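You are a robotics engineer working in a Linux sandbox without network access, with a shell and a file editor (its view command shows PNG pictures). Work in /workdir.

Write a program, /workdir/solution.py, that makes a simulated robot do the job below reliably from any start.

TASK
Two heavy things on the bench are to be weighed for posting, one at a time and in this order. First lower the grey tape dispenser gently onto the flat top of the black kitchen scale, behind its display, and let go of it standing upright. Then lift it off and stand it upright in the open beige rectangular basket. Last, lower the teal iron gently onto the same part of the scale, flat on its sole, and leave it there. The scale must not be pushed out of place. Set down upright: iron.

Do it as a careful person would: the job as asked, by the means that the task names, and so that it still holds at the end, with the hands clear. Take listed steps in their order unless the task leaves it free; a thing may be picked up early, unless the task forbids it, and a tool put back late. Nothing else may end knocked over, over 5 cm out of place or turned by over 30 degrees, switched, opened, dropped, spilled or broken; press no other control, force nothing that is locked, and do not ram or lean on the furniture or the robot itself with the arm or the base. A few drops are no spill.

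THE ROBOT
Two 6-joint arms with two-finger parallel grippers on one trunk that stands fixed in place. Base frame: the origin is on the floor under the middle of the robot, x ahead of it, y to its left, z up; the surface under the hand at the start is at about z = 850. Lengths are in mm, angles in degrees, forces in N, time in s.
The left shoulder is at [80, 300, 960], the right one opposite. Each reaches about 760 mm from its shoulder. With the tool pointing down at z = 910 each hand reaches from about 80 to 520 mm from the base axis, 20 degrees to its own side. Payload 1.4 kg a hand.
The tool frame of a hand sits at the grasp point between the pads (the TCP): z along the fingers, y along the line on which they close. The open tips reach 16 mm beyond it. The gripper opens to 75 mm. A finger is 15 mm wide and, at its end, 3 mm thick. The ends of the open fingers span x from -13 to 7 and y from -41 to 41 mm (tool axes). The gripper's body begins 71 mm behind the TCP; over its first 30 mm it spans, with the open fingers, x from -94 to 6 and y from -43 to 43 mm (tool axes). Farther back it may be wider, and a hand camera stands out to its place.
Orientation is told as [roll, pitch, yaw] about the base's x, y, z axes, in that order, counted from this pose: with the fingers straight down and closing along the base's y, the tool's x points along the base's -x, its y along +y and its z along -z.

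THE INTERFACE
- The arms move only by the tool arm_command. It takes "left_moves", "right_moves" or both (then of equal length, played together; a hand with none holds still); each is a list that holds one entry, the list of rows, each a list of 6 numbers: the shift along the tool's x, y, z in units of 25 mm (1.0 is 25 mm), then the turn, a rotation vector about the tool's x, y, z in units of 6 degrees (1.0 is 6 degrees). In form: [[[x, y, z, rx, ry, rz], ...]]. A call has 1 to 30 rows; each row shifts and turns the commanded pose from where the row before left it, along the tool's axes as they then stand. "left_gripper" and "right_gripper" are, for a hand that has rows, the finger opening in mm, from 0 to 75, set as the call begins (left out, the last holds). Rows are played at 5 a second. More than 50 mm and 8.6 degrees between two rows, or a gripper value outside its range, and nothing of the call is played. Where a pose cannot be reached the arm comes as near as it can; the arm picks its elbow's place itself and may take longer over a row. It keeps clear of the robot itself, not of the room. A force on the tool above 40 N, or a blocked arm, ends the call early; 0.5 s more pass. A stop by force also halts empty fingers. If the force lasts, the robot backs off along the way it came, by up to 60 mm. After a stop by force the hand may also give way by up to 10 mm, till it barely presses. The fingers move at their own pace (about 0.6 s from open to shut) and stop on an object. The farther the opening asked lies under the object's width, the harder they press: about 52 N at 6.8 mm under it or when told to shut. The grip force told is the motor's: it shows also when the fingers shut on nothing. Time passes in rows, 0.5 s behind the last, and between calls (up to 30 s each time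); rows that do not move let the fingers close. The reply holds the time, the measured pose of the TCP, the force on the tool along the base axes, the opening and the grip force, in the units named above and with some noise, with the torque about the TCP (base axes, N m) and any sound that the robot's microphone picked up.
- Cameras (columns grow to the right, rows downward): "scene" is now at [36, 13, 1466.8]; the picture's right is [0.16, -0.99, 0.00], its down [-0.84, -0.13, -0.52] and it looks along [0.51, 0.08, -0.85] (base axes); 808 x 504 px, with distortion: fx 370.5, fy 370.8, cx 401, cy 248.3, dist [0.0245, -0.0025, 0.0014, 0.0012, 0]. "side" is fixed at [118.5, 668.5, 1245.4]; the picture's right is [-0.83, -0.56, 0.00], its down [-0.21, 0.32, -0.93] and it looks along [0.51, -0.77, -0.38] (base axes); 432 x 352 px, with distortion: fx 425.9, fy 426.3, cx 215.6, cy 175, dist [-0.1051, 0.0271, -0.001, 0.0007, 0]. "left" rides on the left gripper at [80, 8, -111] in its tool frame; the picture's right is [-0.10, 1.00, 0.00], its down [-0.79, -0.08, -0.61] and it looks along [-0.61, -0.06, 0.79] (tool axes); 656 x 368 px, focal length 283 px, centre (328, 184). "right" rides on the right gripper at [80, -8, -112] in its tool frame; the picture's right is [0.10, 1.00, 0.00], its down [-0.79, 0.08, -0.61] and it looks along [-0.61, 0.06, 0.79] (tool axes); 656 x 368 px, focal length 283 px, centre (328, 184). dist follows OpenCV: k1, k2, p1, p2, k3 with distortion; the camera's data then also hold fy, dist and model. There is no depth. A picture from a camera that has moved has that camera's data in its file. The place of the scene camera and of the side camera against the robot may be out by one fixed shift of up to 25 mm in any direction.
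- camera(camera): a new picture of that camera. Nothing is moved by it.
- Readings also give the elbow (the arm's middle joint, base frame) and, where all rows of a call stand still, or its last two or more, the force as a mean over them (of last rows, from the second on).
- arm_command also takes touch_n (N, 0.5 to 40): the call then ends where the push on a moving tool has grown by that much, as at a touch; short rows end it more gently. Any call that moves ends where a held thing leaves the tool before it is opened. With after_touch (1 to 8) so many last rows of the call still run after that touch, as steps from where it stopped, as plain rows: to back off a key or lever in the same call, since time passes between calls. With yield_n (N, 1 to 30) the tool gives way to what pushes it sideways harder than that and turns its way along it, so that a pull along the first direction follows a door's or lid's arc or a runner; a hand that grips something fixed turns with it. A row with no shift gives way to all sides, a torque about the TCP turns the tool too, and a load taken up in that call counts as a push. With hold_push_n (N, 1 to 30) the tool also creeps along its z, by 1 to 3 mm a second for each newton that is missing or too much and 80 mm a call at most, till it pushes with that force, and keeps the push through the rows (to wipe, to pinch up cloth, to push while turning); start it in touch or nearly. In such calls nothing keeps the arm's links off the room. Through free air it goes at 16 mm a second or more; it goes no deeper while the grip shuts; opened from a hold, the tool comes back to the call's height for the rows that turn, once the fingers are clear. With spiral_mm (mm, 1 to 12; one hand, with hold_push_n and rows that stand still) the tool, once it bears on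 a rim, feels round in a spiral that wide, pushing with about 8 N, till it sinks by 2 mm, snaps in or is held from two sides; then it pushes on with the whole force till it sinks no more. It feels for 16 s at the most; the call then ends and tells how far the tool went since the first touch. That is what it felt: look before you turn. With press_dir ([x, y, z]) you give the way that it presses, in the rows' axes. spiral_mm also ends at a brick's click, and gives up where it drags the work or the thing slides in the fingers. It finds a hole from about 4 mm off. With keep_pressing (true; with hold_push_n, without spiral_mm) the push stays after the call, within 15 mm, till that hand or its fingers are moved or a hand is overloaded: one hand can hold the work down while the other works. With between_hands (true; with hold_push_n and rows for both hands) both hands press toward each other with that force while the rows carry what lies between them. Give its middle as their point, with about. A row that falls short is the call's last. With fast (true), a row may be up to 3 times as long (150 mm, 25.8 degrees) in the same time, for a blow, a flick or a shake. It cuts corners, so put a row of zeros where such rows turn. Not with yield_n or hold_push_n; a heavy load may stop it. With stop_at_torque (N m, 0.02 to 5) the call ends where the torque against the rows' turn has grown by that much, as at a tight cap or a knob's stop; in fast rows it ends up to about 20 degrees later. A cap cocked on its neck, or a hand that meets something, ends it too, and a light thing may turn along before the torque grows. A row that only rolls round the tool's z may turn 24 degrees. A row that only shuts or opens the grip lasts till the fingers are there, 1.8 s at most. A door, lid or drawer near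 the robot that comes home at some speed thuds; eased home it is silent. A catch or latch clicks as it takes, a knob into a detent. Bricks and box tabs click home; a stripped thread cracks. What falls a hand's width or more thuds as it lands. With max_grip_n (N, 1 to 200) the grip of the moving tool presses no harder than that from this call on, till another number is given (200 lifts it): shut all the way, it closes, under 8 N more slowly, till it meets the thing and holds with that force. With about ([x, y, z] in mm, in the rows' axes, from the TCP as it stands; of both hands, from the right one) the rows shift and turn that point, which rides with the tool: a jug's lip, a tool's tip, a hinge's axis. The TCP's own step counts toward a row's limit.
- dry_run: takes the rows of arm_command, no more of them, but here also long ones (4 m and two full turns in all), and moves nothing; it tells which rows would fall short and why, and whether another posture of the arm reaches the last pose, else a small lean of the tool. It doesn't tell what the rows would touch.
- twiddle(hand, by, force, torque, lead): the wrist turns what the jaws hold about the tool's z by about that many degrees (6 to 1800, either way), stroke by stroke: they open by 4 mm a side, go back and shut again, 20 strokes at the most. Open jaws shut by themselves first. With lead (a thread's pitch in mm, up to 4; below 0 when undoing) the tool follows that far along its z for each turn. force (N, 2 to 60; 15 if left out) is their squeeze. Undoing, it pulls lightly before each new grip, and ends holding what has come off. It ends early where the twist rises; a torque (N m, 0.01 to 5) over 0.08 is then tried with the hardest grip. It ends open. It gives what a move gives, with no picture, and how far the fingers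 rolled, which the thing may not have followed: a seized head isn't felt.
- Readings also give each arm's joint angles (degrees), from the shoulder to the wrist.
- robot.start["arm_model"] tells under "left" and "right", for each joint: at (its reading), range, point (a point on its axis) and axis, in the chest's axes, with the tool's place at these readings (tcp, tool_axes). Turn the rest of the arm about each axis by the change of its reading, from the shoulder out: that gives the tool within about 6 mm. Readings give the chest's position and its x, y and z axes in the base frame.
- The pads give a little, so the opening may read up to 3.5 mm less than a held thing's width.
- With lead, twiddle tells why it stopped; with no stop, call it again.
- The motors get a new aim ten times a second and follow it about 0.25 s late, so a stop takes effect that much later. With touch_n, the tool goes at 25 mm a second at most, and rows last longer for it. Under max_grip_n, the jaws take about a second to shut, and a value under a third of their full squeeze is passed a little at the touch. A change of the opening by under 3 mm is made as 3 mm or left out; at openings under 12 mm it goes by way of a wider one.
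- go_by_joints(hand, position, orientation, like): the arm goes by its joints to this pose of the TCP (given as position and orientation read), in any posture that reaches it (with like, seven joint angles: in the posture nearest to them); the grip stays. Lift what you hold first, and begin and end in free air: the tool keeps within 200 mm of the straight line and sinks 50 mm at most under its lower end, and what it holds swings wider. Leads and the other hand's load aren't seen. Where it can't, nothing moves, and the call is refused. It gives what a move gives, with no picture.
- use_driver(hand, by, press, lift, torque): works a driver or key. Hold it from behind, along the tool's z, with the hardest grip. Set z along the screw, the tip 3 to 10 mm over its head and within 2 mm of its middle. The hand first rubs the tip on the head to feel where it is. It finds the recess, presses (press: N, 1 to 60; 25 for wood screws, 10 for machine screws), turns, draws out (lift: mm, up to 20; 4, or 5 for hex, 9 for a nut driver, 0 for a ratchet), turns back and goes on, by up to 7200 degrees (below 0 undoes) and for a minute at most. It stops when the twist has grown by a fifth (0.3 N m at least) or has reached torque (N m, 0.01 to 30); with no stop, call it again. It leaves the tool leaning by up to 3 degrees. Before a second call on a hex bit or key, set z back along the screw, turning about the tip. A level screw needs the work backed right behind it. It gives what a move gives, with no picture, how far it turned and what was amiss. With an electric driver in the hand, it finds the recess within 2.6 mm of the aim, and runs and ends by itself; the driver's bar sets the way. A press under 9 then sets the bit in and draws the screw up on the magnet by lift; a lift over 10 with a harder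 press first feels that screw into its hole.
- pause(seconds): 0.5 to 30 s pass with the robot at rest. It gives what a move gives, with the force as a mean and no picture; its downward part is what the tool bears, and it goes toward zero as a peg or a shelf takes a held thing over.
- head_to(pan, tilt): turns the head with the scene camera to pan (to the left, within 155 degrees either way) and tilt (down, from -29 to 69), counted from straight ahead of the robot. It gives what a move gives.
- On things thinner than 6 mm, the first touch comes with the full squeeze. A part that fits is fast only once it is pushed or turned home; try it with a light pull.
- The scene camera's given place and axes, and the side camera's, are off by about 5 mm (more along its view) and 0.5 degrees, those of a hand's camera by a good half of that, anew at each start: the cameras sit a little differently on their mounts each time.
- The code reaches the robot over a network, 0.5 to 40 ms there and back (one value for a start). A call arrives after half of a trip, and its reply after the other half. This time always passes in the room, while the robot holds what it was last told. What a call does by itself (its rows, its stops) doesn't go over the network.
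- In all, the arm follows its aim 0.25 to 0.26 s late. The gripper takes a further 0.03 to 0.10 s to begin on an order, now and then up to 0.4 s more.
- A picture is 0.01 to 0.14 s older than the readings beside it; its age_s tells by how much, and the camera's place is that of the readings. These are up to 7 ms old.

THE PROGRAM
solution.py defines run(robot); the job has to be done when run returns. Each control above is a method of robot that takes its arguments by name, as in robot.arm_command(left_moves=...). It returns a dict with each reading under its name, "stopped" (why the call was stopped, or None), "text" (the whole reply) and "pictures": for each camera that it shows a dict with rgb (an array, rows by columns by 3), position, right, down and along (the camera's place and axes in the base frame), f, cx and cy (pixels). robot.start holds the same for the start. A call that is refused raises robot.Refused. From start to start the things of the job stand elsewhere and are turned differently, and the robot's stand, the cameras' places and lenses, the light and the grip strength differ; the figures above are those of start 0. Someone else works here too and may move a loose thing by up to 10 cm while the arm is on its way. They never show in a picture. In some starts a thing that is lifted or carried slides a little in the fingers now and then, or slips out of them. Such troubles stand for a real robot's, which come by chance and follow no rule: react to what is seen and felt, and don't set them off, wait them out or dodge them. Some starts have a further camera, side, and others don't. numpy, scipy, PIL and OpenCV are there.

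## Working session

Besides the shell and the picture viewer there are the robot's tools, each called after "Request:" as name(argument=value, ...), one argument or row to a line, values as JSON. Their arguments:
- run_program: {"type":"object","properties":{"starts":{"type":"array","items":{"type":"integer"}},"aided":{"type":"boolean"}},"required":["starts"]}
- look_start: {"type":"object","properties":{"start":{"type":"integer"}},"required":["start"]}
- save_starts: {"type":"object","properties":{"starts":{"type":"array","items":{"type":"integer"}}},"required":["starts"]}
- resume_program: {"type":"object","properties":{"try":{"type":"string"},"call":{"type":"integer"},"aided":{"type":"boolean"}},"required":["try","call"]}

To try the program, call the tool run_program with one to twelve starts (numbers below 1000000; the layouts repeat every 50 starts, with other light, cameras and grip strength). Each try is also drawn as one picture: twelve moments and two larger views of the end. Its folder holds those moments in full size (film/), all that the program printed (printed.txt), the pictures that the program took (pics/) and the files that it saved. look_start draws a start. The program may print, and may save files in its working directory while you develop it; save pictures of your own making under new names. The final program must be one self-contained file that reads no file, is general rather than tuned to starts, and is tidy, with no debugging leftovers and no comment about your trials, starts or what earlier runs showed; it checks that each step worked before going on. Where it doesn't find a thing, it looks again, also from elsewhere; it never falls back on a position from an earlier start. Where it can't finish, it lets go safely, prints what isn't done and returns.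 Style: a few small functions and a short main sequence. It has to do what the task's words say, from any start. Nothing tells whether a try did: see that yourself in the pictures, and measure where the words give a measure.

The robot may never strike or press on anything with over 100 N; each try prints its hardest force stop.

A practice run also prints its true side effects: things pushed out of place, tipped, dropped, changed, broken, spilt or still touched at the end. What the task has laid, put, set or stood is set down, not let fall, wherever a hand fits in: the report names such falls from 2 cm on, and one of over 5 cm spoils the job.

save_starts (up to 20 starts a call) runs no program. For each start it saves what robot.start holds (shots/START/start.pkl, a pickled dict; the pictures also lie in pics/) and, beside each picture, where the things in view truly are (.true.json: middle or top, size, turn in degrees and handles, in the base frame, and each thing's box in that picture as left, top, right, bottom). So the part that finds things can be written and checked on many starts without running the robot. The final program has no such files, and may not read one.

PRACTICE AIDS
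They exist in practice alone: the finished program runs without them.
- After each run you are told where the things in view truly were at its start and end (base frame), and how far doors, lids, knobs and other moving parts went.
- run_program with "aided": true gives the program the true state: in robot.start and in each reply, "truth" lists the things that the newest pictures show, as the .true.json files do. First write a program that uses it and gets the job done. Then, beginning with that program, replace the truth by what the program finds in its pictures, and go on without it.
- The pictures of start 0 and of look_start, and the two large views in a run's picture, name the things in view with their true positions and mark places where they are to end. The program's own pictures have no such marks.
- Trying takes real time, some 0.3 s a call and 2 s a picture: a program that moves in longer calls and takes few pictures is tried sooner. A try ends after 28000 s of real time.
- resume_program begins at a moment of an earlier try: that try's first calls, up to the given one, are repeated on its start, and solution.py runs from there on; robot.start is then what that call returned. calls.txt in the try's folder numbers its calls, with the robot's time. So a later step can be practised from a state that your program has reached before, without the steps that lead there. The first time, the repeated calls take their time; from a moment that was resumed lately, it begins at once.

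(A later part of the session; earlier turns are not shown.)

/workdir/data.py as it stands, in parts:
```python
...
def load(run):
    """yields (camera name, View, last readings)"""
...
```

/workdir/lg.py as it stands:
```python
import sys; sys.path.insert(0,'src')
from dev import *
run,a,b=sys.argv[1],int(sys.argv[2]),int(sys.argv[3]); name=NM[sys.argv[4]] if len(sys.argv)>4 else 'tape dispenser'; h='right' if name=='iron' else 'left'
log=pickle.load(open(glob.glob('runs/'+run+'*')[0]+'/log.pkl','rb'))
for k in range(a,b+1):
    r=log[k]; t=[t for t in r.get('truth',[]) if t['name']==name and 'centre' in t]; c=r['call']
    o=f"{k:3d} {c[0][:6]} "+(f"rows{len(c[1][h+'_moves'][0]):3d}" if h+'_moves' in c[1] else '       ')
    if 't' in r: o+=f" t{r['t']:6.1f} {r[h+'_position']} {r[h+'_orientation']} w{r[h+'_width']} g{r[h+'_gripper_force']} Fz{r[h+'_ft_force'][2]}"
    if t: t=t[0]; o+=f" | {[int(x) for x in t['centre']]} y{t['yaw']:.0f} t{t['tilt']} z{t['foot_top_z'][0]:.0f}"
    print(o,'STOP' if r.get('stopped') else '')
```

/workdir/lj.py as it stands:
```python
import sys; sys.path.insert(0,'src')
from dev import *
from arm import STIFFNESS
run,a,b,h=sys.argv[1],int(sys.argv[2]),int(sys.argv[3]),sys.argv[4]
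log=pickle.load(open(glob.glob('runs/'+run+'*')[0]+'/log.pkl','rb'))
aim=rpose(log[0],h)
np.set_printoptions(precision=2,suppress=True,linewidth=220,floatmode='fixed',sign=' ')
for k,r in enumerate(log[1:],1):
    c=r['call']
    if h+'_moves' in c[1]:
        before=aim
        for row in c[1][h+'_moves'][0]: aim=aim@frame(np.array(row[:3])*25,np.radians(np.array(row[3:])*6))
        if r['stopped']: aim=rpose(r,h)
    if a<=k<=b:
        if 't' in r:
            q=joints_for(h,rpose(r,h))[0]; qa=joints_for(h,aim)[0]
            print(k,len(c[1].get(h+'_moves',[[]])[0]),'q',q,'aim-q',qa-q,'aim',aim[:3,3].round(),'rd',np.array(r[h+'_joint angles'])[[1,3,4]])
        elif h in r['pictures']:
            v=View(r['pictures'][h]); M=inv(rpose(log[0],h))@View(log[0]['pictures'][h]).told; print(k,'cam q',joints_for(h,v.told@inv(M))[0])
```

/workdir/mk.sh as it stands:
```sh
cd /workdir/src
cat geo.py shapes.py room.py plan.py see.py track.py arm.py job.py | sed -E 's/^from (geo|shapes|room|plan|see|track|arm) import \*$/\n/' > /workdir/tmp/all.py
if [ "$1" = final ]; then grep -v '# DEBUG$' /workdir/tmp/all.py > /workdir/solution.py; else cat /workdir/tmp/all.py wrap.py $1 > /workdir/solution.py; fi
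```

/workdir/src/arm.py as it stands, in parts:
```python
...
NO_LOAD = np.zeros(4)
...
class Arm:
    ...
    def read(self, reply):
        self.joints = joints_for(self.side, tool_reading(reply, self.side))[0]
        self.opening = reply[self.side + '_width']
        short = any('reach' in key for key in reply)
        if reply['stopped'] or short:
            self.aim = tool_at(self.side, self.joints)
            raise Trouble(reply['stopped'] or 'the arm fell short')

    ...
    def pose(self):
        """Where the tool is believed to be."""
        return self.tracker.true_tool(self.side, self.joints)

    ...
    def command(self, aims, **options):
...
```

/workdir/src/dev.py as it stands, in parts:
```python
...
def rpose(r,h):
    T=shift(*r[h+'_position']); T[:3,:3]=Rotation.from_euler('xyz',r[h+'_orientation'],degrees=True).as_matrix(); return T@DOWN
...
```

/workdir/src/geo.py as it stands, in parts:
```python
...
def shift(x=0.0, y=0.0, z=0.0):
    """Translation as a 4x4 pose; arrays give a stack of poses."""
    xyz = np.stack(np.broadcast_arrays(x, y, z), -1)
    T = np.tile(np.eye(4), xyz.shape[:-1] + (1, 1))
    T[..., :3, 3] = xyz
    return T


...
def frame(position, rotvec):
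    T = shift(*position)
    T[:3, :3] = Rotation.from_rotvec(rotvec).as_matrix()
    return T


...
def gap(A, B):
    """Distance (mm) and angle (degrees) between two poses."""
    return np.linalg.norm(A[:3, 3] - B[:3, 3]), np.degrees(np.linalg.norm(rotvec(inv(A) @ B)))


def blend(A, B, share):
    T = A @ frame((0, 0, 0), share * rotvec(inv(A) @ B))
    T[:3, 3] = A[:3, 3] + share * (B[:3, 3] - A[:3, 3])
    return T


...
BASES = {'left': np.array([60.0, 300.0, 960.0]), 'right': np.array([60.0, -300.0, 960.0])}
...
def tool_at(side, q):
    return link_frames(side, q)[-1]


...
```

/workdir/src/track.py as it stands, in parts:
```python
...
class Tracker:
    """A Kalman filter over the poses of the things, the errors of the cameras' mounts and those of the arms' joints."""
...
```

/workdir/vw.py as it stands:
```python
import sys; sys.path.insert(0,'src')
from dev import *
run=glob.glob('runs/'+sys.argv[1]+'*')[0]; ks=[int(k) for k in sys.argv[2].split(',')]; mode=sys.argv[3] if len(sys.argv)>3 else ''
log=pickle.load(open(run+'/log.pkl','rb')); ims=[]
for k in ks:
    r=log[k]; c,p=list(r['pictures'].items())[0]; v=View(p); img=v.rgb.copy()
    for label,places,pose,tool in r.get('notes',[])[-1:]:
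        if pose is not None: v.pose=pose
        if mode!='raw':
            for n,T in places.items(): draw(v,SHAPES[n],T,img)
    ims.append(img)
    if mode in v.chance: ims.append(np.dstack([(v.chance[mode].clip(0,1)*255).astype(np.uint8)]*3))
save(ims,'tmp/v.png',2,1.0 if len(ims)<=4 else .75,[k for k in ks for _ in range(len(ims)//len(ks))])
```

```bash
cd /workdir && cat > o.sh <<'EOF'
# short view of a run's log: o.sh RUN [exclude pattern]
for d in runs/$1*; do echo "== $d"; grep -v -E "${2:-NOTHING}" $d/out.txt | sed -E 's/\|sc\[[^|]*//; s/\|ba\[[^|S]*//; s/ +/ /g; s/\[ /[/g; s/stopped in row/row/; s/; the commanded pose.*//; s/dispenser/D/g; s/ x ?[0-9.]+ d\[[^]]*\]//; s/\. / /g; s/\.\]/]/g' | cut -c1-150; done
EOF
sh o.sh 020_start3 'examine|above|borne|relaxed|near' | head -150
```

```text
== runs/020_start3
 8 18.9 survey |ir[0 -6 0]2 |di[0 3 0]1
PLAN left D ['scale', 'basket'] 0.34 [2 0 22] 20 spot [18 0] -160
 17 44.8 held D m0.71 n378 w58 grip[1 0.1 22.5] rot[-0.3 0.8 0 ] seen sc0.0 |di[-4 -5 -1]0 z850 t0
 20 49.5 held D m0.74 n379 w58 grip[1.1 0.3 22.7] rot[0.2 0.2 0 ] seen sc0.0 |di[-5 -5 1]0 z894 t1
 !! 53.5 row 12 (left hand): the held thing left the tool
 22 53.5 held D m0.26 n282 w19 grip[-2.4 0.2 62.2] rot[4 1.1 0.4] seen sc0.6 |di[-12 -10 39]-1 z850 t12
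 25 57.7 held D m0.67 n263 w19 grip[6.9 0.2 90.3] rot[-2.6 1.7 1 ] seen sc0.6 ir0.9 |di[-5 -7 13]-1 z850 t14
 26 62.8 over off[2.8 -3.3 -4.2] [-0.8 -1.7 -0.7]
 27 62.8 held D m0.69 n273 w19 grip[9.4 -0.1 90.6] rot[0.4 2.3 -0.1] seen sc0.5 ba0.3 |di[-4 -16 26]-0 z878 t26
 31 74.5 touch off[5.9 -8.3 9.9] [-2.9 -3.4 -1.3]
Trouble: row 12 (left hand): the held thing left the tool
 41 98.5 survey |ir[-5 -13 0]1 |di[1 -3 0]2
PLAN left D ['scale', 'basket'] 0.36 [2 0 22] 20 spot [18 -0] -160
 51 121.3 held D m0.60 n355 w58 grip[2.6 1.1 21.6] rot[-1.8 3.4 0.8] seen sc0.0 |di[-3 -5 2]-0 z850 t7
 54 126.1 held D m0.64 n354 w58 grip[2.2 1 20.7] rot[0.1 1.4 -0.3] seen sc0.4 |di[-3 -7 5]-1 z893 t7
 55 132.9 over off[3.6 -2.9 1.4] [-0.9 -0.6 -0.2]
 56 132.9 held D m0.75 n369 w58 grip[0.9 -0 22.2] rot[1.6 2.3 -0.2] seen sc0.5 ir0.7 |di[-5 -4 6]-1 z891 t4
 60 141.9 touch off[2.3 -0 3.5] [-0.1 -1.5 0.1]
 70 167.8 survey |ir[-2 -13 0]1 |di[-1 -8 0]0
PLAN left D ['basket'] 0.11 [16 0 27] 47 spot [-0 -0] 0
 83 192.8 held D m0.31 n325 w58 grip[13.6 0.8 23.4] rot[-0.7 -1.1 -0.8] seen sc0.6 ba0.3 |di[-3 -5 2]1 z868 t0
 86 197.1 held D m0.25 n328 w58 grip[13.6 0.8 23.1] rot[-0.1 -0.4 0.1] seen sc0.6 ba0.4 |di[-1 -5 4]0 z897 t1
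 87 203.5 over off[0.7 -1.4 -7.4] [-0 0.6 -0.3]
 88 203.5 held D m0.19 n320 w58 grip[13.6 0.8 23.1] rot[-0 0 0] seen ba0.6 |di[5 -7 12]1 z923 t7
 !! 206.7 row 7 (left hand): the arm was blocked
 90 206.7 held D m0.20 n330 w58 grip[14.1 0.9 22.8] rot[0 -1.6 -0.2] seen ba0.6 |di[4 -7 5]1 z897 t1
 93 211.4 held D m0.26 n321 w58 grip[13.9 0.7 23.4] rot[0.5 2.5 0.5] seen ba0.7 |di[0 -6 7]1 z937 t3
 94 217.5 over off[17.5 -2.5 20.5] [-1.4 -7.2 -1.1]
 95 217.5 held D m0.25 n326 w58 grip[13.8 0.4 23.1] rot[-0.3 -1.1 0.1] seen ba0.4 |di[1 -8 14]0 z906 t7
100 227.5 touch off[1.6 -0.2 3.6] [-0.4 -0.8 -0.1]
Trouble: row 7 (left hand): the arm was blocked
 !! 239.2 None [('left hand out of reach, approached as far as the arm can', 'row 10 (row 10: joint 5 at its end (1 is at the shoulder); short by 5.0 
Trouble: the arm fell short.
112 252.1 survey |ir[-4 -11 0]1 |di[-1 -6 0]-0
PLAN left D ['basket'] 0.1 [16 0 27] 47 spot [0 0] 0
125 278.6 held D m0.29 n351 w58 grip[14.2 0.5 25.7] rot[-0.1 -1.2 -0.3] seen sc0.5 ba0.3 |di[-2 -6 2]-1 z868 t0
128 283.2 held D m0.23 n351 w58 grip[14.7 0.8 25.4] rot[0.3 -0.7 -0.2] seen sc0.6 ba0.4 |di[0 -4 5]1 z896 t1
129 289.7 over off[0.8 -0.8 -5.7] [-0 0.5 -0.3]
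130 289.7 held D m0.17 n351 w58 grip[14.7 0.8 25.4] rot[0 -0 -0] seen ba0.6 |di[6 -7 14]0 z922 t5
 !! 294.6 row 6 (left hand): the arm was blocked
133 294.6 held D m0.19 n361 w58 grip[14.7 0.8 25.4] rot[-0 -0 -0] seen ba0.6 |di[4 -7 11]0 z895 t2
136 299.1 held D m0.25 n354 w58 grip[14.8 0.2 29 ] rot[0.4 2.3 0.2] seen ba0.6 |di[1 -7 7]0 z932 t3
137 305.2 over off[17.1 -2.3 20.9] [-1.4 -7.3 -1.2]
138 305.2 held D m0.19 n357 w58 grip[14.8 0.2 29 ] rot[-0 -0 0] seen ba0.4 |di[3 -9 13]-0 z907 t6
143 315.8 touch off[6.7 -4.9 3.1] [-1.2 -1.7 -0 ]
Trouble: row 6 (left hand): the arm was blocked
153 337.8 survey |ir[-3 -10 0]1 |di[0 -6 0]0
PLAN left D ['basket'] 0.1 [16 0 27] 47 spot [0 0] 0
166 363.7 held D m0.27 n350 w58 grip[13.5 0.1 25.7] rot[-0.3 -0.7 -0.2] seen ba0.4 |di[-2 -8 1]-1 z868 t0
169 368.1 held D m0.18 n347 w58 grip[13.5 0.1 25.7] rot[0 -0 0] seen sc0.7 ba0.4 |di[-2 -7 2]0 z900 t0
170 374.6 over off[-0.2 -0.9 -6 ] [0 0.5 -0.1]
171 374.6 held D m0.16 n356 w58 grip[13.5 0.1 25.7] rot[0 -0 -0] seen ba0.6 |di[6 -7 17]0 z920 t6
 !! 377.7 row 7 (left hand): the arm was blocked
173 377.7 held D m0.17 n356 w58 grip[13.5 0.1 25.7] rot[-0 0 0] seen ba0.6 |di[4 -8 11]-0 z890 t1
176 382.4 held D m0.22 n361 w58 grip[13.9 -0.3 31.3] rot[0.5 1.4 0.2] seen ba0.7 |di[3 -8 6]-0 z933 t2
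177 388.5 over off[17.1 -3.1 23.1] [-1.4 -7.6 -1.3]
178 388.5 held D m0.18 n366 w58 grip[13.9 -0.3 31.3] rot[0 -0 0] seen ba0.4 |di[4 -10 13]-1 z909 t6
183 398.8 touch off[1.1 -0.1 4.1] [-0.7 -0.3 0.2]
Trouble: row 7 (left hand): the arm was blocked
193 420.5 survey |ir[-3 -10 0]1 |di[0 -6 0]0
PLAN left D ['basket'] 0.1 [16 0 27] 47 spot [0 0] 0
206 445.9 held D m0.26 n351 w58 grip[15 -0.1 28.1] rot[-0.1 -0.8 -0.3] seen ba0.4 |di[-1 -7 2]-1 z868 t0
209 450.6 held D m0.17 n347 w58 grip[15 -0.1 28.1] rot[-0 0 -0] seen ba0.4 |di[-1 -6 4]-1 z898 t1
210 457.1 over off[0.4 -1.4 -5.8] [0.1 0.4 -0.1]
211 457.1 held D m0.16 n345 w58 grip[15 -0.1 28.1] rot[-0 0 0] seen ba0.6 |di[7 -8 13]0 z923 t8
 !! 462.0 row 6 (left hand): the arm was blocked
214 462.0 held D m0.17 n354 w58 grip[15 -0.1 28.1] rot[0 0 0] seen ba0.6 |di[5 -9 6]-1 z900 t1
217 466.5 held D m0.23 n348 w58 grip[15.7 -0.1 28.1] rot[0.5 1.1 0.3] seen ba0.7 |di[4 -7 3]-0 z941 t1
218 472.6 over off[17.1 -4.4 25.2] [-1.4 -7.7 -1.3]
219 472.6 held D m0.15 n355 w58 grip[15.7 -0.1 28.1] rot[-0 -0 -0] seen ba0.4 |di[4 -7 16]-0 z908 t6
224 482.8 touch off[2.9 0 5.3] [-0.7 -1.2 0.1]
Trouble: row 6 (left hand): the arm was blocked
234 505.2 survey |ir[-2 -10 0]1 |di[0 -5 0]-0
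PLAN left D ['basket'] 0.1 [16 0 27] 47 spot [-0 0] 0
247 530.0 held D m0.21 n322 w58 grip[18.3 -0.9 25.4] rot[-0.1 3.3 1.3] seen ba0.4 ir0.0 |di[-1 -7 -4]-1 z868 t0
250 534.5 held D m0.17 n300 w58 grip[18.3 -0.9 25.4] rot[0 -0 -0] seen ba0.3 ir0.0 |di[1 -9 3]-2 z890 t3
 !! 538.8 row 14 (left hand): the held thing left the tool
Trouble: row 14 (left hand): the held thing left the tool
258 553.0 survey |ir[-2 -10 0]1 |di[8 -11 0]0
PLAN left D ['basket'] 0.77 [34 0 67] 66 spot [0 -6] 0
Trouble: the D is not where it was.
272 583.6 survey |ir[-2 -10 0]1 |di[10 -3 0]4
PLAN left D ['basket'] 1.13 [34 0 67] 66 spot [0 -6] 0
Trouble: the D is not where it was.
286 614.0 survey |ir[-2 -10 0]1 |di[10 -3 0]4
PLAN left D ['basket'] 1.06 [34 0 67] 66 spot [0 -6] 0
Trouble: the D is not where it was.
300 644.3 survey |ir[-2 -10 0]1 |di[7 -10 0]1
PLAN left D ['basket'] 0.72 [34 0 67] 66 spot [-0 -6] 0
Trouble: the D is not where it was.
314 674.5 survey |ir[-2 -10 0]1 |di[7 -10 0]0
PLAN left D ['basket'] 0.7 [34 0 67] 66 spot [0 -6] 0
Trouble: the D is not where it was.
328 704.2 survey |ir[-2 -10 0]1 |di[10 -3 0]4
Traceback (most recent call last):
 File "solution.py", line 1195, in run
 try: _run(_spy)
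 ~~~~^^^^^^
 File "solution.py", line 1150, in run
 bring(arms, head, name, supports)
 ~~~~~^^^^^^^^^^^^^^^^^^^^^^^^^^^^
 File "solution.py", line 1112, in bring
 raise Trouble(f'the {name} could not be stood on the {supports[0]}')
<run_path>.Trouble: the D could not be stood on the basket
END 704.2
```

```bash
cd /workdir && python lj.py 020_start3 84 95 left | cut -c1-150; python lg.py 020_start3 84 92 | cut -c1-170; python vw.py 020_start3 83,88,90,130
```

```text
84 4 q [-50.90  52.99  51.67  55.62  45.23 -65.88] aim-q [  2.59   3.29 -11.17   4.34   3.21  -1.70] aim [505.00 -53.00 933.00] rd [ 52.90  51.70  55.
85 9 q [-50.60  54.00  42.69  64.20  44.29 -65.54] aim-q [  2.96   7.53 -16.99   7.26   2.38  -1.38] aim [504.00 -49.00 949.00] rd [ 54.00  42.70  64.
86 cam q [-50.56  53.92  42.79  64.04  44.24 -65.35]
87 26 q [-12.29  45.04  60.98  18.07  -0.07   0.12] aim-q [ 2.25 -2.14 -2.56 -5.82  1.38  0.29] aim [  705.00   190.00  1028.00] rd [ 45.10  60.80  18
88 cam q [-12.30  45.08  60.78  18.33  -0.12   0.23]
89 7 q [-12.23  46.15  62.46  22.79  -0.06   0.58] aim-q [ 0.00  0.00  0.00  0.00  0.00  0.00] aim [ 659.00  170.00  930.00] rd [ 46.10  62.50  22.80]
90 cam q [-12.25  46.12  62.46  22.85  -0.07   0.66]
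91 4 q [-12.23  46.22  62.63  22.64  -0.05   0.58] aim-q [ 0.01 -0.08 -0.18  0.13 -0.00  0.00] aim [ 659.00  170.00  930.00] rd [ 46.20  62.80  22.60]
92 10 q [-12.38  49.68  44.57  39.74   0.38   0.98] aim-q [-0.08  2.05 -4.90  2.33  0.08  0.10] aim [ 664.00  169.00  980.00] rd [ 49.60  44.70  39.70
93 cam q [-12.41  49.62  44.65  39.72   0.36   1.07]
94 24 q [-50.36  48.14  53.29  49.88  47.70 -60.09] aim-q [-0.32  2.93 -9.28  9.72 -0.15 -4.56] aim [483.00 -65.00 961.00] rd [ 48.10  53.30  49.80]
95 cam q [-50.36  48.10  53.30  49.80  47.73 -59.91]
 84 arm_co rows  4 t 194.7 [470.3, -62.6, 902.1] [-3.0, -48.4, 24.6] w57.8 g56.5 Fz-3.5 | [480, -53, 904] y-159 t0 z868 
 85 arm_co rows  9 t 197.1 [469.7, -61.0, 931.4] [-2.1, -47.4, 23.7] w57.8 g56.7 Fz-8.2 | [478, -53, 934] y-159 t1 z897 
 86 camera         | [478, -53, 934] y-159 t1 z897 
 87 arm_co rows 26 t 203.5 [678.6, 165.1, 965.4] [0.1, -55.9, -12.5] w57.8 g56.9 Fz-5.7 | [686, 163, 968] y166 t7 z923 
 88 camera         | [686, 163, 968] y166 t7 z923 
 89 arm_co rows  7 t 206.7 [659.0, 170.5, 929.7] [0.6, -48.6, -13.1] w57.8 g57.4 Fz-4.4 | [667, 169, 933] y166 t1 z897 STOP
 90 camera         | [667, 169, 933] y166 t1 z897 
 91 arm_co rows  4 t 208.8 [658.8, 170.5, 928.1] [0.6, -48.5, -13.1] w57.8 g57.3 Fz-3.6 | [667, 169, 931] y166 t1 z894 
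 92 arm_co rows 10 t 211.4 [658.5, 170.5, 974.0] [1.4, -46.0, -13.8] w57.8 g57.1 Fz-8.6 | [668, 170, 977] y166 t3 z937 
```

View /workdir/tmp/v.png

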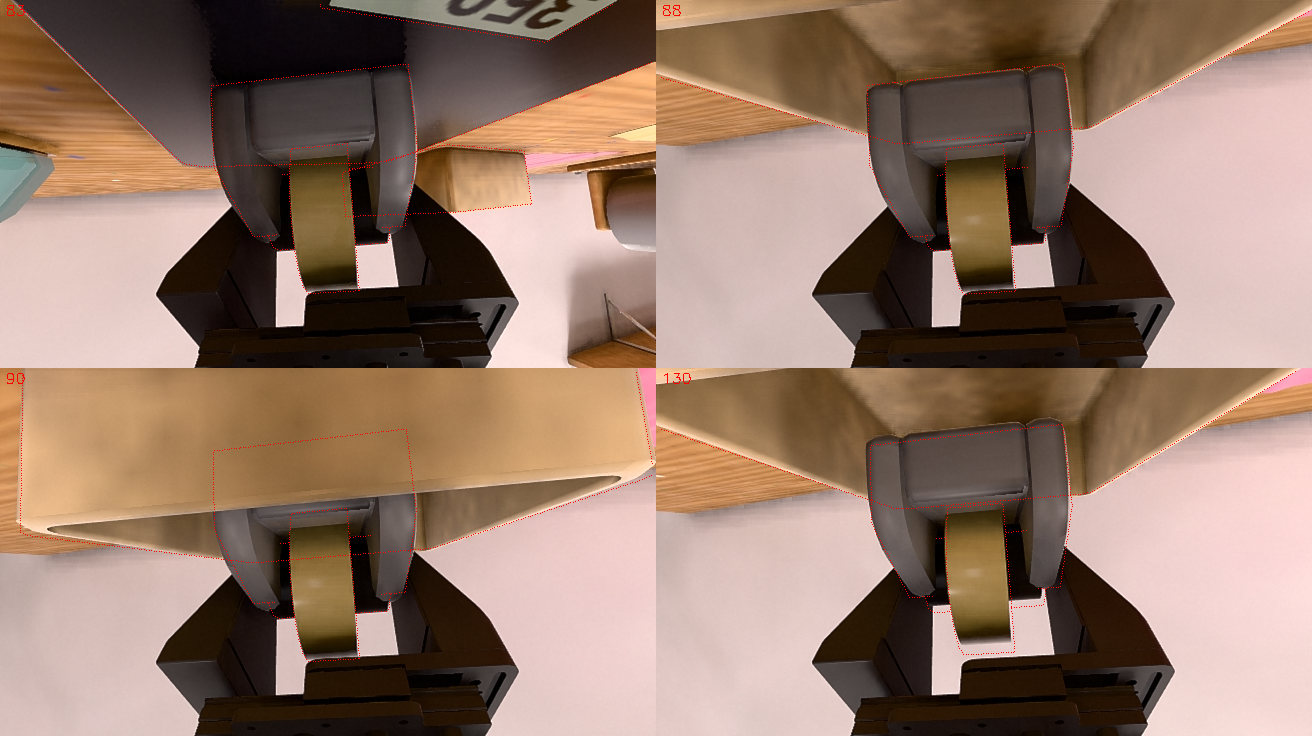

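```bash
cd /workdir && python - <<'EOF'
s=open('lj.py').read()
s=s.replace("    if a<=k<=b:","    if c[0]=='go_by_joints' and c[1]['hand']==h: aim=rpose({h+'_position':c[1]['position'],h+'_orientation':c[1]['orientation']},h)\n    if a<=k<=b:")
s=s.replace(",'rd',np.array(r[h+'_joint angles'])[[1,3,4]])",",'lag',np.round(gap(aim,rpose(r,h)),1), ('was',before[:3,3].round(),last[:3,3].round(),np.round(gap(last,before),1)) if r['stopped'] else '')")
s=s.replace("        if r['stopped']: aim","        last=aim\n        if r['stopped']: aim")
open('lj.py','w').write(s)
EOF
python lj.py 020_start3 83 89 left | cut -c1-250; python lj.py 020_start3 129 132 left | cut -c1-250; python - <<'EOF'
import pickle
log=pickle.load(open('/workdir/runs/020_start3/log.pkl','rb'))
print(log[89]['text'][:900]); print([[round(x,2) for x in r] for r in log[89]['call'][1]['left_moves'][0]])
print([ (k,v) for r in log[100:112] for k,v in r.items() if 'reach' in k])
EOF
```

```text
83 cam q [-50.90  53.33  51.26  56.16  44.99 -65.57]
84 4 q [-50.90  52.99  51.67  55.62  45.23 -65.88] aim-q [-0.12 -2.86 -2.04 -1.75  3.31  0.04] aim [484.00 -68.00 947.00] lag [ 47.20   7.40] 
85 9 q [-50.60  54.00  42.69  64.20  44.29 -65.54] aim-q [ 0.24 -1.30 -2.48 -1.43  2.50  0.28] aim [483.00 -64.00 962.00] lag [ 33.70   5.60] 
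86 cam q [-50.56  53.92  42.79  64.04  44.24 -65.35]
87 26 q [-12.29  45.04  60.98  18.07  -0.07   0.12] aim-q [ 0.24 -4.05 -1.34 -6.89 -0.45  0.32] aim [  697.00   163.00  1043.00] lag [ 79.70  12.30] 
88 cam q [-12.30  45.08  60.78  18.33  -0.12   0.23]
89 7 q [-12.23  46.15  62.46  22.79  -0.06   0.58] aim-q [ 0.00  0.00  0.00  0.00  0.00  0.00] aim [ 659.00  170.00  930.00] lag [ 0.00  0.00] ('was', array([  697.00,   163.00,  1043.00]), array([  697.00,   166.00,  1054.00]), array([ 11.10,   1.60
129 26 q [-12.20  44.34  61.12  19.15  -0.53   0.23] aim-q [ 0.26 -3.91 -1.24 -7.00 -0.40  0.19] aim [  694.00   164.00  1044.00] lag [ 77.40  12.20] 
130 cam q [-12.23  44.33  61.00  19.35  -0.51   0.32]
131 7 q [-12.13  43.73  61.84  18.24  -0.54   0.76] aim-q [ 0.29 -4.27 -1.37 -6.98 -0.16  0.40] aim [  694.00   166.00  1053.00] lag [ 82.30  12.60] 
132 6 q [-12.08  45.24  62.58  23.78  -0.41   0.81] aim-q [ 0.00  0.00  0.00  0.00  0.00  0.00] aim [ 656.00  172.00  936.00] lag [ 0.00  0.00] ('was', array([  694.00,   166.00,  1053.00]), array([  692.00,   167.00,  1059.00]), array([ 6.00,  0.30]
t: 206.7
left_position: [659.0, 170.5, 929.7]
left_orientation: [0.6, -48.6, -13.1]
left_ft_force: [0.7, -0.5, -4.4]
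left_moment: [-0.02, -0.1, 0.03]
left_width: 57.8
left_gripper_force: 57.4
left_joint angles: [12.2, 46.1, 0.0, 62.5, 22.8, 90.0, -0.6]
left_elbow: [265.1, 254.8, 1142.9]
right_position: [250.7, -520.3, 1078.8]
right_orientation: [0.0, -19.9, -49.9]
right_ft_force: [-0.1, 0.0, 0.2]
right_moment: [-0.02, 0.0, 0.01]
right_width: 75.1
right_gripper_force: 0.0
right_joint angles: [-49.0, -0.6, 0.0, 82.0, 78.6, 90.3, 0.8]
right_elbow: [71.0, -313.0, 1224.0]
left joints allow a turn about the tool's z of: [120.0, -120.0]
chest position: [0.3, 0.1, 960.1]
chest axes: [[1.0, 0.0, -0.0002], [0.0, 1.0, 0.0], [0.0002, 0.0, 1.0]]
head pan, tilt: [-4.9, 50.0]
stops so far: 1
stopped in row 7 (left hand): the arm was blocked; the commanded pose is now the measured one
[[-0.01, 0.0, -0.01, -0.0, -0.01, 0.01], [-0.06, 0.02, -0.03, -0.01, -0.04, 0.03], [-0.12, 0.03, -0.06, -0.02, -0.07, 0.02], [-0.12, 0.03, -0.06, -0.02, -0.07, 0.02], [-0.06, 0.02, -0.03, -0.01, -0.04, 0.01], [-0.01, 0.0, -0.01, -0.0, -0.01, 0.0], [0.0, -0.0, 0.0, 0.0, 0.0, 0.0]]
[('left hand out of reach, approached as far as the arm can', 'row 10 (row 10: joint 5 at its end (1 is at the shoulder); short by 5.0 mm and 2.0 degrees)')]
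```

```bash
cd /workdir && cat > lag.py <<'EOF'
import sys; sys.path.insert(0,'src')
from dev import *
rows=[]
for run in sorted(glob.glob('runs/0*')):
    if run[5:8]<'014': continue
    try: log=pickle.load(open(run+'/log.pkl','rb'))
    except Exception: continue
    for h in BASES:
        aim=rpose(log[0],h); meas=aim
        for k,r in enumerate(log[1:],1):
            c=r.get('call')
            if not c: continue
            if c[0]=='go_by_joints' and c[1]['hand']==h: aim=rpose({h+'_position':c[1]['position'],h+'_orientation':c[1]['orientation']},h)
            if h+'_moves' in c[1]:
                before=aim
                for row in c[1][h+'_moves'][0]: aim=aim@frame(np.array(row[:3])*25,np.radians(np.array(row[3:])*6))
                m=rpose(r,h)
                if r['stopped']:
                    if 'blocked' in r['stopped']: print('BLOCK',run,k,h,'lag before',np.round(gap(before,meas),1),'aim-end vs start pose',np.round(gap(aim,meas),1),'step',np.round(gap(aim,before),1),r['stopped'][:18],len(c[1][h+'_moves'][0]))
                    aim=m
                else: rows.append((gap(aim,m)[0],gap(aim,m)[1],run,k,h,gap(aim,before)[0],gap(m,meas)[0]))
            if 't' in r: meas=rpose(r,h)
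rows.sort(reverse=True)
for r in rows[:25]: print(np.round(r[:2],1),r[2:5],'cmd',round(r[5]),'moved',round(r[6]))
EOF
python lag.py
```

```text
BLOCK runs/020_start0 78 left lag before [92.7 13.3] aim-end vs start pose [95.6 13.6] step [3.1 0.6] stopped in row 6 ( 6
BLOCK runs/020_start0 145 right lag before [115.7  18.1] aim-end vs start pose [385.5  28.5] step [354.8  17.8] stopped in row 25  25
BLOCK runs/020_start0 148 right lag before [0.2 0.1] aim-end vs start pose [122.2  26.5] step [122.   26.5] stopped in row 10  10
BLOCK runs/020_start3 89 left lag before [79.7 12.3] aim-end vs start pose [89.9 13.7] step [11.1  1.6] stopped in row 7 ( 7
BLOCK runs/020_start3 132 left lag before [82.3 12.6] aim-end vs start pose [87.6 12.7] step [6.  0.3] stopped in row 6 ( 6
BLOCK runs/020_start3 172 left lag before [79.4 12.4] aim-end vs start pose [88.7 13.6] step [9.8 1.4] stopped in row 7 ( 7
BLOCK runs/020_start3 213 left lag before [80.9 12.5] aim-end vs start pose [84.3 12.5] step [4.5 0.3] stopped in row 6 ( 6
[115.7  18.1] ('runs/020_start0', 143, 'right') cmd 63 moved 42
[96.7 16.1] ('runs/020_start0', 193, 'right') cmd 10 moved 7
[96.1 16.5] ('runs/020_start0', 142, 'right') cmd 105 moved 5
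[94.7 17.5] ('runs/020_start58', 109, 'right') cmd 174 moved 156
[94.4 17.2] ('runs/020_start0', 150, 'right') cmd 102 moved 4
[94.2 15.7] ('runs/020_start0', 192, 'right') cmd 12 moved 27
[92.7 13.3] ('runs/020_start0', 77, 'left') cmd 4 moved 1
[91.1 14.1] ('runs/020_start0', 120, 'left') cmd 5 moved 3
[89.9 16.9] ('runs/018_start8', 74, 'right') cmd 153 moved 134
[89.8 13.6] ('runs/020_start0', 76, 'left') cmd 10 moved 8
[88.5 13.7] ('runs/020_start0', 119, 'left') cmd 14 moved 10
[88.4 15.6] ('runs/020_start0', 194, 'right') cmd 16 moved 7
[88.2 13.7] ('runs/020_start0', 74, 'left') cmd 142 moved 139
[87.5 15. ] ('runs/020_start0', 187, 'right') cmd 85 moved 4
[85.3 13.1] ('runs/020_start0', 117, 'left') cmd 135 moved 132
[84.  15.7] ('runs/020_start58', 107, 'right') cmd 46 moved 43
[83.6 15.2] ('runs/020_start58', 106, 'right') cmd 88 moved 4
[83.2 15.2] ('runs/018_start8', 77, 'right') cmd 11 moved 18
[82.3 12.6] ('runs/020_start3', 131, 'left') cmd 9 moved 4
[80.9 12.5] ('runs/020_start3', 212, 'left') cmd 9 moved 7
[79.8 14. ] ('runs/020_start0', 190, 'right') cmd 4 moved 6
[79.7 12.3] ('runs/020_start3', 87, 'left') cmd 322 moved 310
[79.4 12.4] ('runs/020_start3', 170, 'left') cmd 324 moved 310
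[78.4 12.4] ('runs/020_start3', 210, 'left') cmd 319 moved 306
[77.8 14.5] ('runs/018_start8', 72, 'right') cmd 68 moved 41
```

```bash
cd /workdir && python lj.py 020_start0 74 78 left | cut -c1-230; python lj.py 020_start0 117 121 left | cut -c1-230; python lj.py 020_start0 141 152 right | cut -c1-230;  python lj.py 020_start0 190 194 right | cut -c1-230; grep -n -E "^ *(7[4-9]|14[0-9]|15[0-9]) " runs/020_start0/calls.txt | head -3
```

```text
74 19 q [-16.15  48.52  61.04   7.95  19.41  -3.66] aim-q [ 0.12 -4.04 -1.70 -7.81  1.36 -0.10] aim [  720.00   169.00  1050.00] lag [ 88.20  13.70] 
75 cam q [-16.17  48.30  61.22   8.09  19.52  -3.74]
76 7 q [-16.47  47.12  63.43   4.93  20.56  -2.92] aim-q [-0.13 -3.96 -2.07 -7.67  0.96  0.48] aim [  717.00   166.00  1059.00] lag [ 89.80  13.60] 
77 6 q [-16.41  47.12  63.32   5.00  20.53  -2.76] aim-q [ 0.03 -4.11 -2.76 -6.59  0.19  0.35] aim [  717.00   166.00  1063.00] lag [ 92.70  13.30] 
78 6 q [-16.30  48.99  64.15  12.49  19.14  -2.84] aim-q [ 0.00  0.00  0.00  0.00  0.00  0.00] aim [ 680.00  173.00  921.00] lag [ 0.00  0.00] ('was', array([  717.00,   166.00,  1063.00]), array([  717.00,   165.00,  1066.00]), a
117 19 q [-16.00  50.84  55.34  15.80  19.20  -4.80] aim-q [ 0.14 -4.04 -1.74 -7.26  1.30 -0.02] aim [  718.00   170.00  1039.00] lag [ 85.30  13.10] 
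118 cam q [-16.02  50.69  55.38  15.97  19.27  -4.89]
119 10 q [-16.44  46.27  65.83   3.92  20.69  -3.00] aim-q [-0.22 -4.00 -1.70 -8.12  0.98  0.32] aim [  714.00   167.00  1052.00] lag [ 88.50  13.70] 
120 6 q [-16.49  46.28  65.65   3.76  20.35  -2.99] aim-q [-0.19 -4.13 -1.79 -8.17  0.51 -0.05] aim [  714.00   164.00  1057.00] lag [ 91.10  14.10] 
121 15 q [-16.19  49.54  63.79   8.43  19.12  -4.76] aim-q [ 0.20 -1.91 -2.66 -6.52  0.67 -0.32] aim [ 716.00  167.00  993.00] lag [ 67.60  11.20] 
141 cam q [-17.51  47.49  58.71  35.53  28.90  86.06]
142 4 q [-17.61  46.83  59.12  35.39  29.23  85.73] aim-q [ 0.27 -4.81 -2.28 -8.83  6.00  1.22] aim [ 669.00 -352.00 1069.00] lag [ 96.10  16.50] 
143 11 q [-17.40  46.28  50.65  43.76  28.77  85.70] aim-q [ 0.22 -6.08 -3.50 -8.63  5.69  2.11] aim [ 661.00 -349.00 1131.00] lag [ 115.70   18.10] 
144 cam q [-17.37  46.77  49.70  44.03  28.76  85.76]
145 25 q [  20.44   22.60   90.50   28.59   12.52  102.04] aim-q [ 0.00  0.00  0.00  0.00  0.00  0.00] aim [518.00 -46.00 990.00] lag [ 0.00  0.00] ('was', array([ 661.00, -349.00, 1131.00]), array([ 542.00,  -15.00, 1144.00]), ar
146 cam q [  20.36   22.83   90.08   28.65   12.60  101.94]
147 4 q [  20.42   22.65   90.47   28.58   12.59  101.95] aim-q [ 0.01 -0.05  0.03  0.00 -0.07  0.09] aim [518.00 -46.00 990.00] lag [ 0.20  0.10] 
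148 10 q [  19.41   13.46  105.76   17.78   13.67  100.78] aim-q [ 0.00  0.00  0.00  0.00  0.00  0.00] aim [490.00 -62.00 990.00] lag [ 0.00  0.00] ('was', array([518.00, -46.00, 990.00]), array([ 512.00,  -44.00, 1112.00]), array
149 8 q [  19.48   13.48  106.75   15.59   13.95  100.97] aim-q [-0.08  0.32  0.02 -1.80 -0.28 -0.19] aim [496.00 -60.00 992.00] lag [ 5.80  1.60] 
150 10 q [  19.55   14.06  106.65   15.65   14.07  100.68] aim-q [-0.14  3.88  3.70  9.32 -4.20 -1.68] aim [452.00 -86.00 904.00] lag [ 94.40  17.20] 
151 3 q [  19.48   13.78  106.63   15.25   14.34  100.86] aim-q [ 0.07  0.28  0.02  0.41 -0.27 -0.19] aim [491.00 -60.00 986.00] lag [ 4.00  0.70] 
152 3 q [  19.47   13.76  106.56   10.45   15.86  101.74] aim-q [ 0.09  0.30  0.09  5.20 -1.79 -1.07] aim [491.00 -60.00 986.00] lag [ 24.40   5.70] 
190 6 q [  18.23   42.71   50.73   64.01   28.43  104.02] aim-q [ 0.12 -4.03 -3.22 -5.29  6.64  0.57] aim [ 533.00   -6.00 1097.00] lag [ 79.80  14.00] 
191 cam q [  18.16   43.06   50.07   64.25   28.44  103.93]
192 8 q [  18.25   42.09   57.54   58.70   28.40  103.28] aim-q [ 0.09 -5.74 -2.83 -5.98  6.72  0.70] aim [ 532.00   -6.00 1085.00] lag [ 94.20  15.70] 
193 7 q [  18.06   41.73   56.64   59.71   28.43  103.80] aim-q [ 0.01 -6.06 -2.70 -6.19  6.81  0.78] aim [ 531.00   -9.00 1095.00] lag [ 96.70  16.10] 
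194 11 q [  18.24   40.37   60.98   55.51   28.47  103.82] aim-q [ 0.12 -5.35 -2.13 -6.66  6.80  0.16] aim [ 532.00   -6.00 1079.00] lag [ 88.40  15.60] 
74:74 166.9 s arm_command
75:75 166.9 s camera
76:76 169.5 s arm_command
```

```bash
cd /workdir && sh o.sh 020_start0 'examine|above|borne|relaxed|near' | head -70;  sh o.sh 020_start58 'examine|above|near' | head -70
```

```text
== runs/020_start0
 8 18.6 survey |ir[10 6 0]-1 |di[7 14 0]0
PLAN left D ['scale', 'basket'] 0.18 [10 0 23] 40 spot [18 0] 105
 18 45.2 held D m0.28 n305 w58 grip[8.1 -0.7 23.2] rot[-0.5 0.6 0.1] seen sc0.0 ir0.3 |di[4 -5 0]-1 z850 t0
 21 50.0 held D m0.29 n322 w58 grip[9.1 -1.3 23.2] rot[-0.3 1.2 0.4] seen sc0.7 ir0.3 |di[2 -4 1]-2 z892 t1
 22 55.3 over off[0.2 1.4 5.6] [-0.3 -0.5 -0.1]
 23 55.3 held D m0.46 n370 w58 grip[7 -0.3 30 ] rot[1.1 -1.2 -0.5] seen sc0.9 ir0.5 |di[4 -8 5]-1 z894 t3
 25 61.1 touch off[1.2 -0.3 2.9] [-0.3 -0.7 0.1]
 35 83.2 survey |ir[4 -11 0]-1 |di[3 -9 0]0
PLAN left D ['basket'] 0.18 [22 0 32] 53 spot [4 0] 180
 46 105.4 held D m0.33 n327 w58 grip[22.9 -0 29.6] rot[-0.1 -1 0.2] seen sc0.3 ir0.5 |di[5 -10 2]-0 z868 t0
 !! 109.9 row 8 (left hand): the held thing left the tool
Trouble: row 8 (left hand): the held thing left the tool
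 57 129.1 survey |ir[6 -13 0]-0 |di[11 -15 0]0
PLAN left D ['basket'] 0.18 [22 0 32] 53 spot [4 -0] 180
 69 152.9 held D m0.32 n341 w58 grip[21.1 0.2 30.9] rot[0.3 -1.3 -0.3] seen sc0.3 ir0.5 |di[7 -13 2]0 z868 t0
 72 157.6 held D m0.30 n328 w58 grip[21.6 -0.3 32.5] rot[-0.4 4 0.3] seen sc0.8 ir0.5 |di[5 -10 8]-0 z880 t4
 74 166.9 over off[-0.1 1.2 -9.2] [-0.1 0.9 0.3]
 75 166.9 held D m0.27 n327 w58 grip[21.8 -0.3 33.4] rot[-0 1.1 0.1] seen ba0.5 |di[17 -5 14]0 z920 t10
 !! 173.5 row 6 (left hand): the arm was blocked
 79 173.5 held D m0.09 n321 w58 grip[21.8 -0.3 33.4] rot[0 0 0] seen ba0.4 |di[13 -6 5]-0 z884 t4
 82 178.2 held D m0.27 n328 w58 grip[21.8 -0.3 33.3] rot[0.1 0.1 -0 ] seen ba0.6 |di[14 -6 7]-0 z949 t4
 84 187.4 over off[8.9 -3.7 12.1] [-1 -4.8 -0.7]
 85 187.4 held D m0.29 n337 w58 grip[20.4 -0.1 33.2] rot[0.1 -3.4 -0.3] seen sc0.8 ir0.5 |di[10 -14 9]-0 z903 t6
 89 197.4 touch off[9 -5.3 15.9] [-1.8 -3.2 -0.1]
Trouble: row 6 (left hand): the arm was blocked
 99 220.0 survey |ir[7 -12 0]0 |di[8 -12 0]0
PLAN left D ['basket'] 0.18 [22 0 32] 53 spot [4 -0] 180
112 246.1 held D m0.34 n292 w58 grip[23.2 0.4 24.3] rot[-0.6 -0.9 -0.5] seen sc0.0 |di[7 -11 2]1 z868 t0
115 250.6 held D m0.24 n267 w58 grip[23.6 -0.4 24.3] rot[-0.5 -0.2 0.9] seen sc0.7 |di[5 -12 4]-1 z886 t1
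117 260.0 over off[-0.1 1.3 -9.3] [0 0.8 0.4]
118 260.0 held D m0.27 n313 w58 grip[24.4 -0.6 27.3] rot[0.3 5.3 0.1] seen ba0.5 |di[14 -6 8]-1 z923 t5
121 268.5 in off[-1 0.4 2.6] [0.1 -0.1 -0.1]
123 274.0 touch off[0.4 -0.6 0.6] [-0.1 -0.4 -0.2]
132 293.5 survey |ir[7 -12 0]0 |di[10 -7 0]0
PLAN right iron ['scale'] 0.28 [21.9 -2 126.7] 47 spot [18 -0] 95
141 310.6 held iron m0.60 n403 w29 grip[23.9 -2.8 129.1] rot[0 -0 0] seen |ir[2 -8 -3]-3 z850 t0
144 315.1 held iron m0.60 n403 w28 grip[23.9 -2.8 129.1] rot[-0 -0 -0] seen |ir[-1 -6 10]-0 z884 t5
 !! 321.4 row 25 (right hand): the arm was blocked
146 321.4 held iron m0.60 n403 w28 grip[23.9 -2.8 129.1] rot[0 -0 -0] seen sc0.8 ba0.3 |ir[-13 -18 0]-4 z868 t1
 !! 326.0 row 10 (right hand): the arm was blocked
Trouble: row 10 (right hand): the arm was blocked
149 328.1 touch off[1.5 1.9 -0.6] [0.7 -1 0.1]
157 344.2 survey |ir[2 -11 0]-1 |di[10 -6 0]0
PLAN right iron ['scale'] 0.07 [21.9 -0.7 126 ] 28 spot [18 -0] 95
166 361.7 held iron m0.67 n347 w28 grip[21.4 -0.2 125.1] rot[-0 0 -0] seen sc0.8 ba0.0 |ir[3 -9 -1]-1 z868 t0
169 365.6 held iron m0.67 n347 w28 grip[21.4 -0.2 125.1] rot[0 -0 0] seen sc0.8 ba0.0 |ir[2 -9 1]-1 z896 t0
 !! 368.1 row 8 (right hand): the held thing left the tool
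Trouble: row 8 (right hand): the held thing left the tool
177 382.9 survey |ir[11 -3 0]-0 |di[11 -5 0]0
PLAN right iron ['scale'] 0.08 [22.3 -0.5 127.1] 35 spot [18 -0] 95
186 401.1 held iron m0.59 n370 w28 grip[22.2 -2 122.4] rot[0 0 0] seen sc0.7 ba0.3 di0.0 |ir[3 -6 -1]-2 z868 t0
189 405.0 held iron m0.59 n370 w28 grip[22.2 -2 122.4] rot[-0 -0 0] seen sc0.7 ba0.3 di0.3 |ir[2 -7 2]-2 z899 t1
190 407.0 over off[1.5 1.2 -0.4] [0.3 -0.3 -0.3]
191 407.0 held iron m0.59 n370 w28 grip[22.2 -2 122.4] rot[0 -0 0] seen sc0.7 ba0.0 di0.3 |ir[3 -7 2]-2 z896 t2
194 414.0 touch off[0.1 0.8 2.9] [0.3 -0.8 -0.1]
202 430.6 survey |ir[2 -8 0]-1 |di[10 -5 0]-1
END 430.6
== runs/020_start58
 8 18.9 survey |ir[-2 -2 0]0 |di[-5 8 0]0
PLAN left D ['scale', 'basket'] 0.58 [10 0 23] 30 spot [18 -0] 125
 15 37.9 held D m0.39 n373 w58 grip[11 -0 22.4] rot[-0.5 1.3 0.2] seen sc0.6 ba0.3 ir0.3 |di[7 -8 0]0 z850 t0
 !! 42.6 row 10 (left hand): the held thing left the tool
Trouble: row 10 (left hand): the held thing left the tool
 18 43.8 relaxed off[0 0 0] [-0 -0 -0]
 25 58.6 survey |ir[6 -19 0]-0 |di[13 -9 0]-0
PLAN left D ['scale', 'basket'] 0.6 [10 0 23] 30 spot [18 0] 125
 34 76.4 held D m0.40 n373 w58 grip[10.9 0.1 22.2] rot[-0.2 1.2 -0.3] seen sc0.6 ba0.3 ir0.3 |di[10 -10 -1]0 z850 t0
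 37 81.1 held D m0.40 n372 w58 grip[10.9 0.1 22.2] rot[-0.1 0 -0.1] seen sc0.8 ba0.3 ir0.4 |di[10 -9 1]0 z895 t1
 38 86.3 over off[-0.3 1.3 3.2] [0.2 -0.1 0.3]
 39 86.3 held D m0.56 n379 w58 grip[10.2 0.1 24.9] rot[0.1 0.3 0.3] seen sc0.8 ba0.0 ir0.0 |di[8 -12 3]-1 z896 t1
 41 91.8 touch off[0.9 -0.1 2.8] [-0.2 -0.4 -0 ]
 42 94.3 borne off[-0.3 -1.2 -0.3] [-0.4 -0.3 -0.3]
 43 95.5 relaxed off[0 0 0] [0 0 0]
 50 111.1 survey |ir[4 -18 0]-0 |di[8 -13 0]-0
PLAN left D ['basket'] 0.57 [34 0 67] 66 spot [0 -6] 18
 61 135.0 held D m0.41 n258 w19 grip[36 -0.1 66.6] rot[-0.3 1.5 0.2] seen sc0.7 ba0.5 ir0.3 |di[7 -13 1]-1 z868 t0
 64 139.4 held D m0.41 n259 w19 grip[36.3 -0.1 66.6] rot[-0.1 0.5 0.2] seen sc0.7 ba0.6 ir0.3 |di[6 -11 2]-1 z889 t1
 65 145.3 over off[-1 -1.1 12.4] [-0.1 -1.2 -0.2]
 66 145.3 held D m0.42 n267 w19 grip[36.7 -0.2 69.2] rot[-0 6 0.3] seen ir0.3 |di[9 -12 11]-1 z942 t6
 71 155.3 in off[0.5 0.8 6.7] [0.1 -1 -0 ]
 73 160.8 touch off[2.7 -0.1 3.2] [0 -1.5 -0.1]
 74 163.3 borne off[2.3 -0.3 0.3] [-0.3 -1.1 0.1]
 75 164.4 relaxed off[0 0 0] [-0 -0 -0]
 82 181.3 survey |ir[1 -15 0]-0 |di[9 -12 0]-0
PLAN right iron ['scale'] 0.09 [15.9 1 120.8] 33 spot [18 -0] -95
 89 194.6 held iron m0.26 n227 w29 grip[15.9 0.9 119.4] rot[-0 0 -0] seen |ir[-66 30 -2]-4 z850 t0
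 !! 198.4 row 7 (right hand): the held thing left the tool
Trouble: row 7 (right hand): the held thing left the tool
 92 199.6 relaxed off[0 0 0] [0 -0 -0]
 98 211.3 survey |ir[-28 11 0]-0 |di[9 -9 0]-0
PLAN right iron ['scale'] 0.09 [14.7 -0 120.5] 40 spot [18 0] -95
105 225.0 held iron m0.31 n233 w28 grip[15 -0.9 120.7] rot[0 0 -0] seen |ir[-23 4 -1]-1 z850 t0
108 229.2 held iron m0.31 n233 w28 grip[15 -0.9 120.7] rot[0 0 0] seen |ir[-25 6 7]-1 z888 t2
110 239.7 over off[-2.2 -0.7 3 ] [-0.2 0.2 -0 ]
111 239.7 held iron m0.31 n233 w29 grip[15 -0.9 120.7] rot[-0 0 0] seen sc0.6 ba0.5 di0.3 |ir[7 -30 15]-1 z874 t5
115 248.4 touch off[2.9 1.9 4.4] [1 -1.2 0.1]
116 250.9 borne off[2.3 -0.2 -0.9] [0.4 -1.2 0.3]
117 252.2 relaxed off[0 0 0] [0 -0 0]
124 268.7 survey |ir[5 -16 0]0 |di[9 -10 0]-0
END 268.7
```

```bash
cd /workdir && cat > src/x9.py <<'EOF'
def _run(robot):
    tracker = Tracker()
    S = robot.start
    import types
    r = robot.pause(seconds=.5)
    h='right'
    class A(Arm):
        def __init__(s): s.robot, s.side, s.tracker = robot, h, tracker; s.read(r); s.load=NO_LOAD
    arm=A()
    meas=lambda: tool_at(h,arm.joints)
    arm.aim=np.array(AIM); base=arm.aim.copy()
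    def attempt(label, aims):
        m0=meas(); l0=gap(arm.aim,m0)
        try:
            arm.command(aims); print(label,'ok lag',np.round(l0,1),np.round(gap(arm.aim,meas()),1),'moved',round(gap(m0,meas())[0],1))
        except Trouble as t:
            print(label,'STOP',str(t)[:45],'lag',np.round(l0,1)); o=arm.aim
            arm.command([blend(o,aims[-1],k/4) for k in (1,2,3,4)])
    up=lambda z: shift(z=z)@base
    attempt('up',[up(5),up(12),up(20)])
    for n in (4,5,6,7,12): attempt(f'still{n}',[arm.aim]*n)
    for v in (.5,1,-1,2,-2,3):
        o=arm.aim; attempt(f'v{v}',[shift(y=v*k)@o for k in range(1,15)])
    for z in (-15,-25,-32,-39,-46,-53):
        o=arm.aim; attempt('to',[blend(o,up(z),k/3) for k in (1,2,3)]); attempt(f'z{z}',[arm.aim]*12)
EOF
python - <<'EOF'
import sys; sys.path.insert(0,'/workdir/src')
import os; os.chdir('/workdir')
from dev import *
log=pickle.load(open('runs/018_start8/log.pkl','rb')); h='right'; aim=rpose(log[0],h)
for k,r in enumerate(log[1:76],1):
    c=r['call']
    if c[0]=='go_by_joints' and c[1]['hand']==h: aim=rpose({h+'_position':c[1]['position'],h+'_orientation':c[1]['orientation']},h)
    if h+'_moves' in c[1]:
        for row in c[1][h+'_moves'][0]: aim=aim@frame(np.array(row[:3])*25,np.radians(np.array(row[3:])*6))
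print(gap(aim,rpose(log[75],h)))
open('src/x9.py','a').write('AIM='+repr(aim.tolist())+'\n')
EOF
sh mk.sh x9.py; sed -n '74,76p' runs/018_start8/calls.txt
```

```text
(np.float64(66.54367747765656), np.float64(12.9782808108905))
74 162.5 s arm_command
75 167.9 s arm_command
76 167.9 s camera
```

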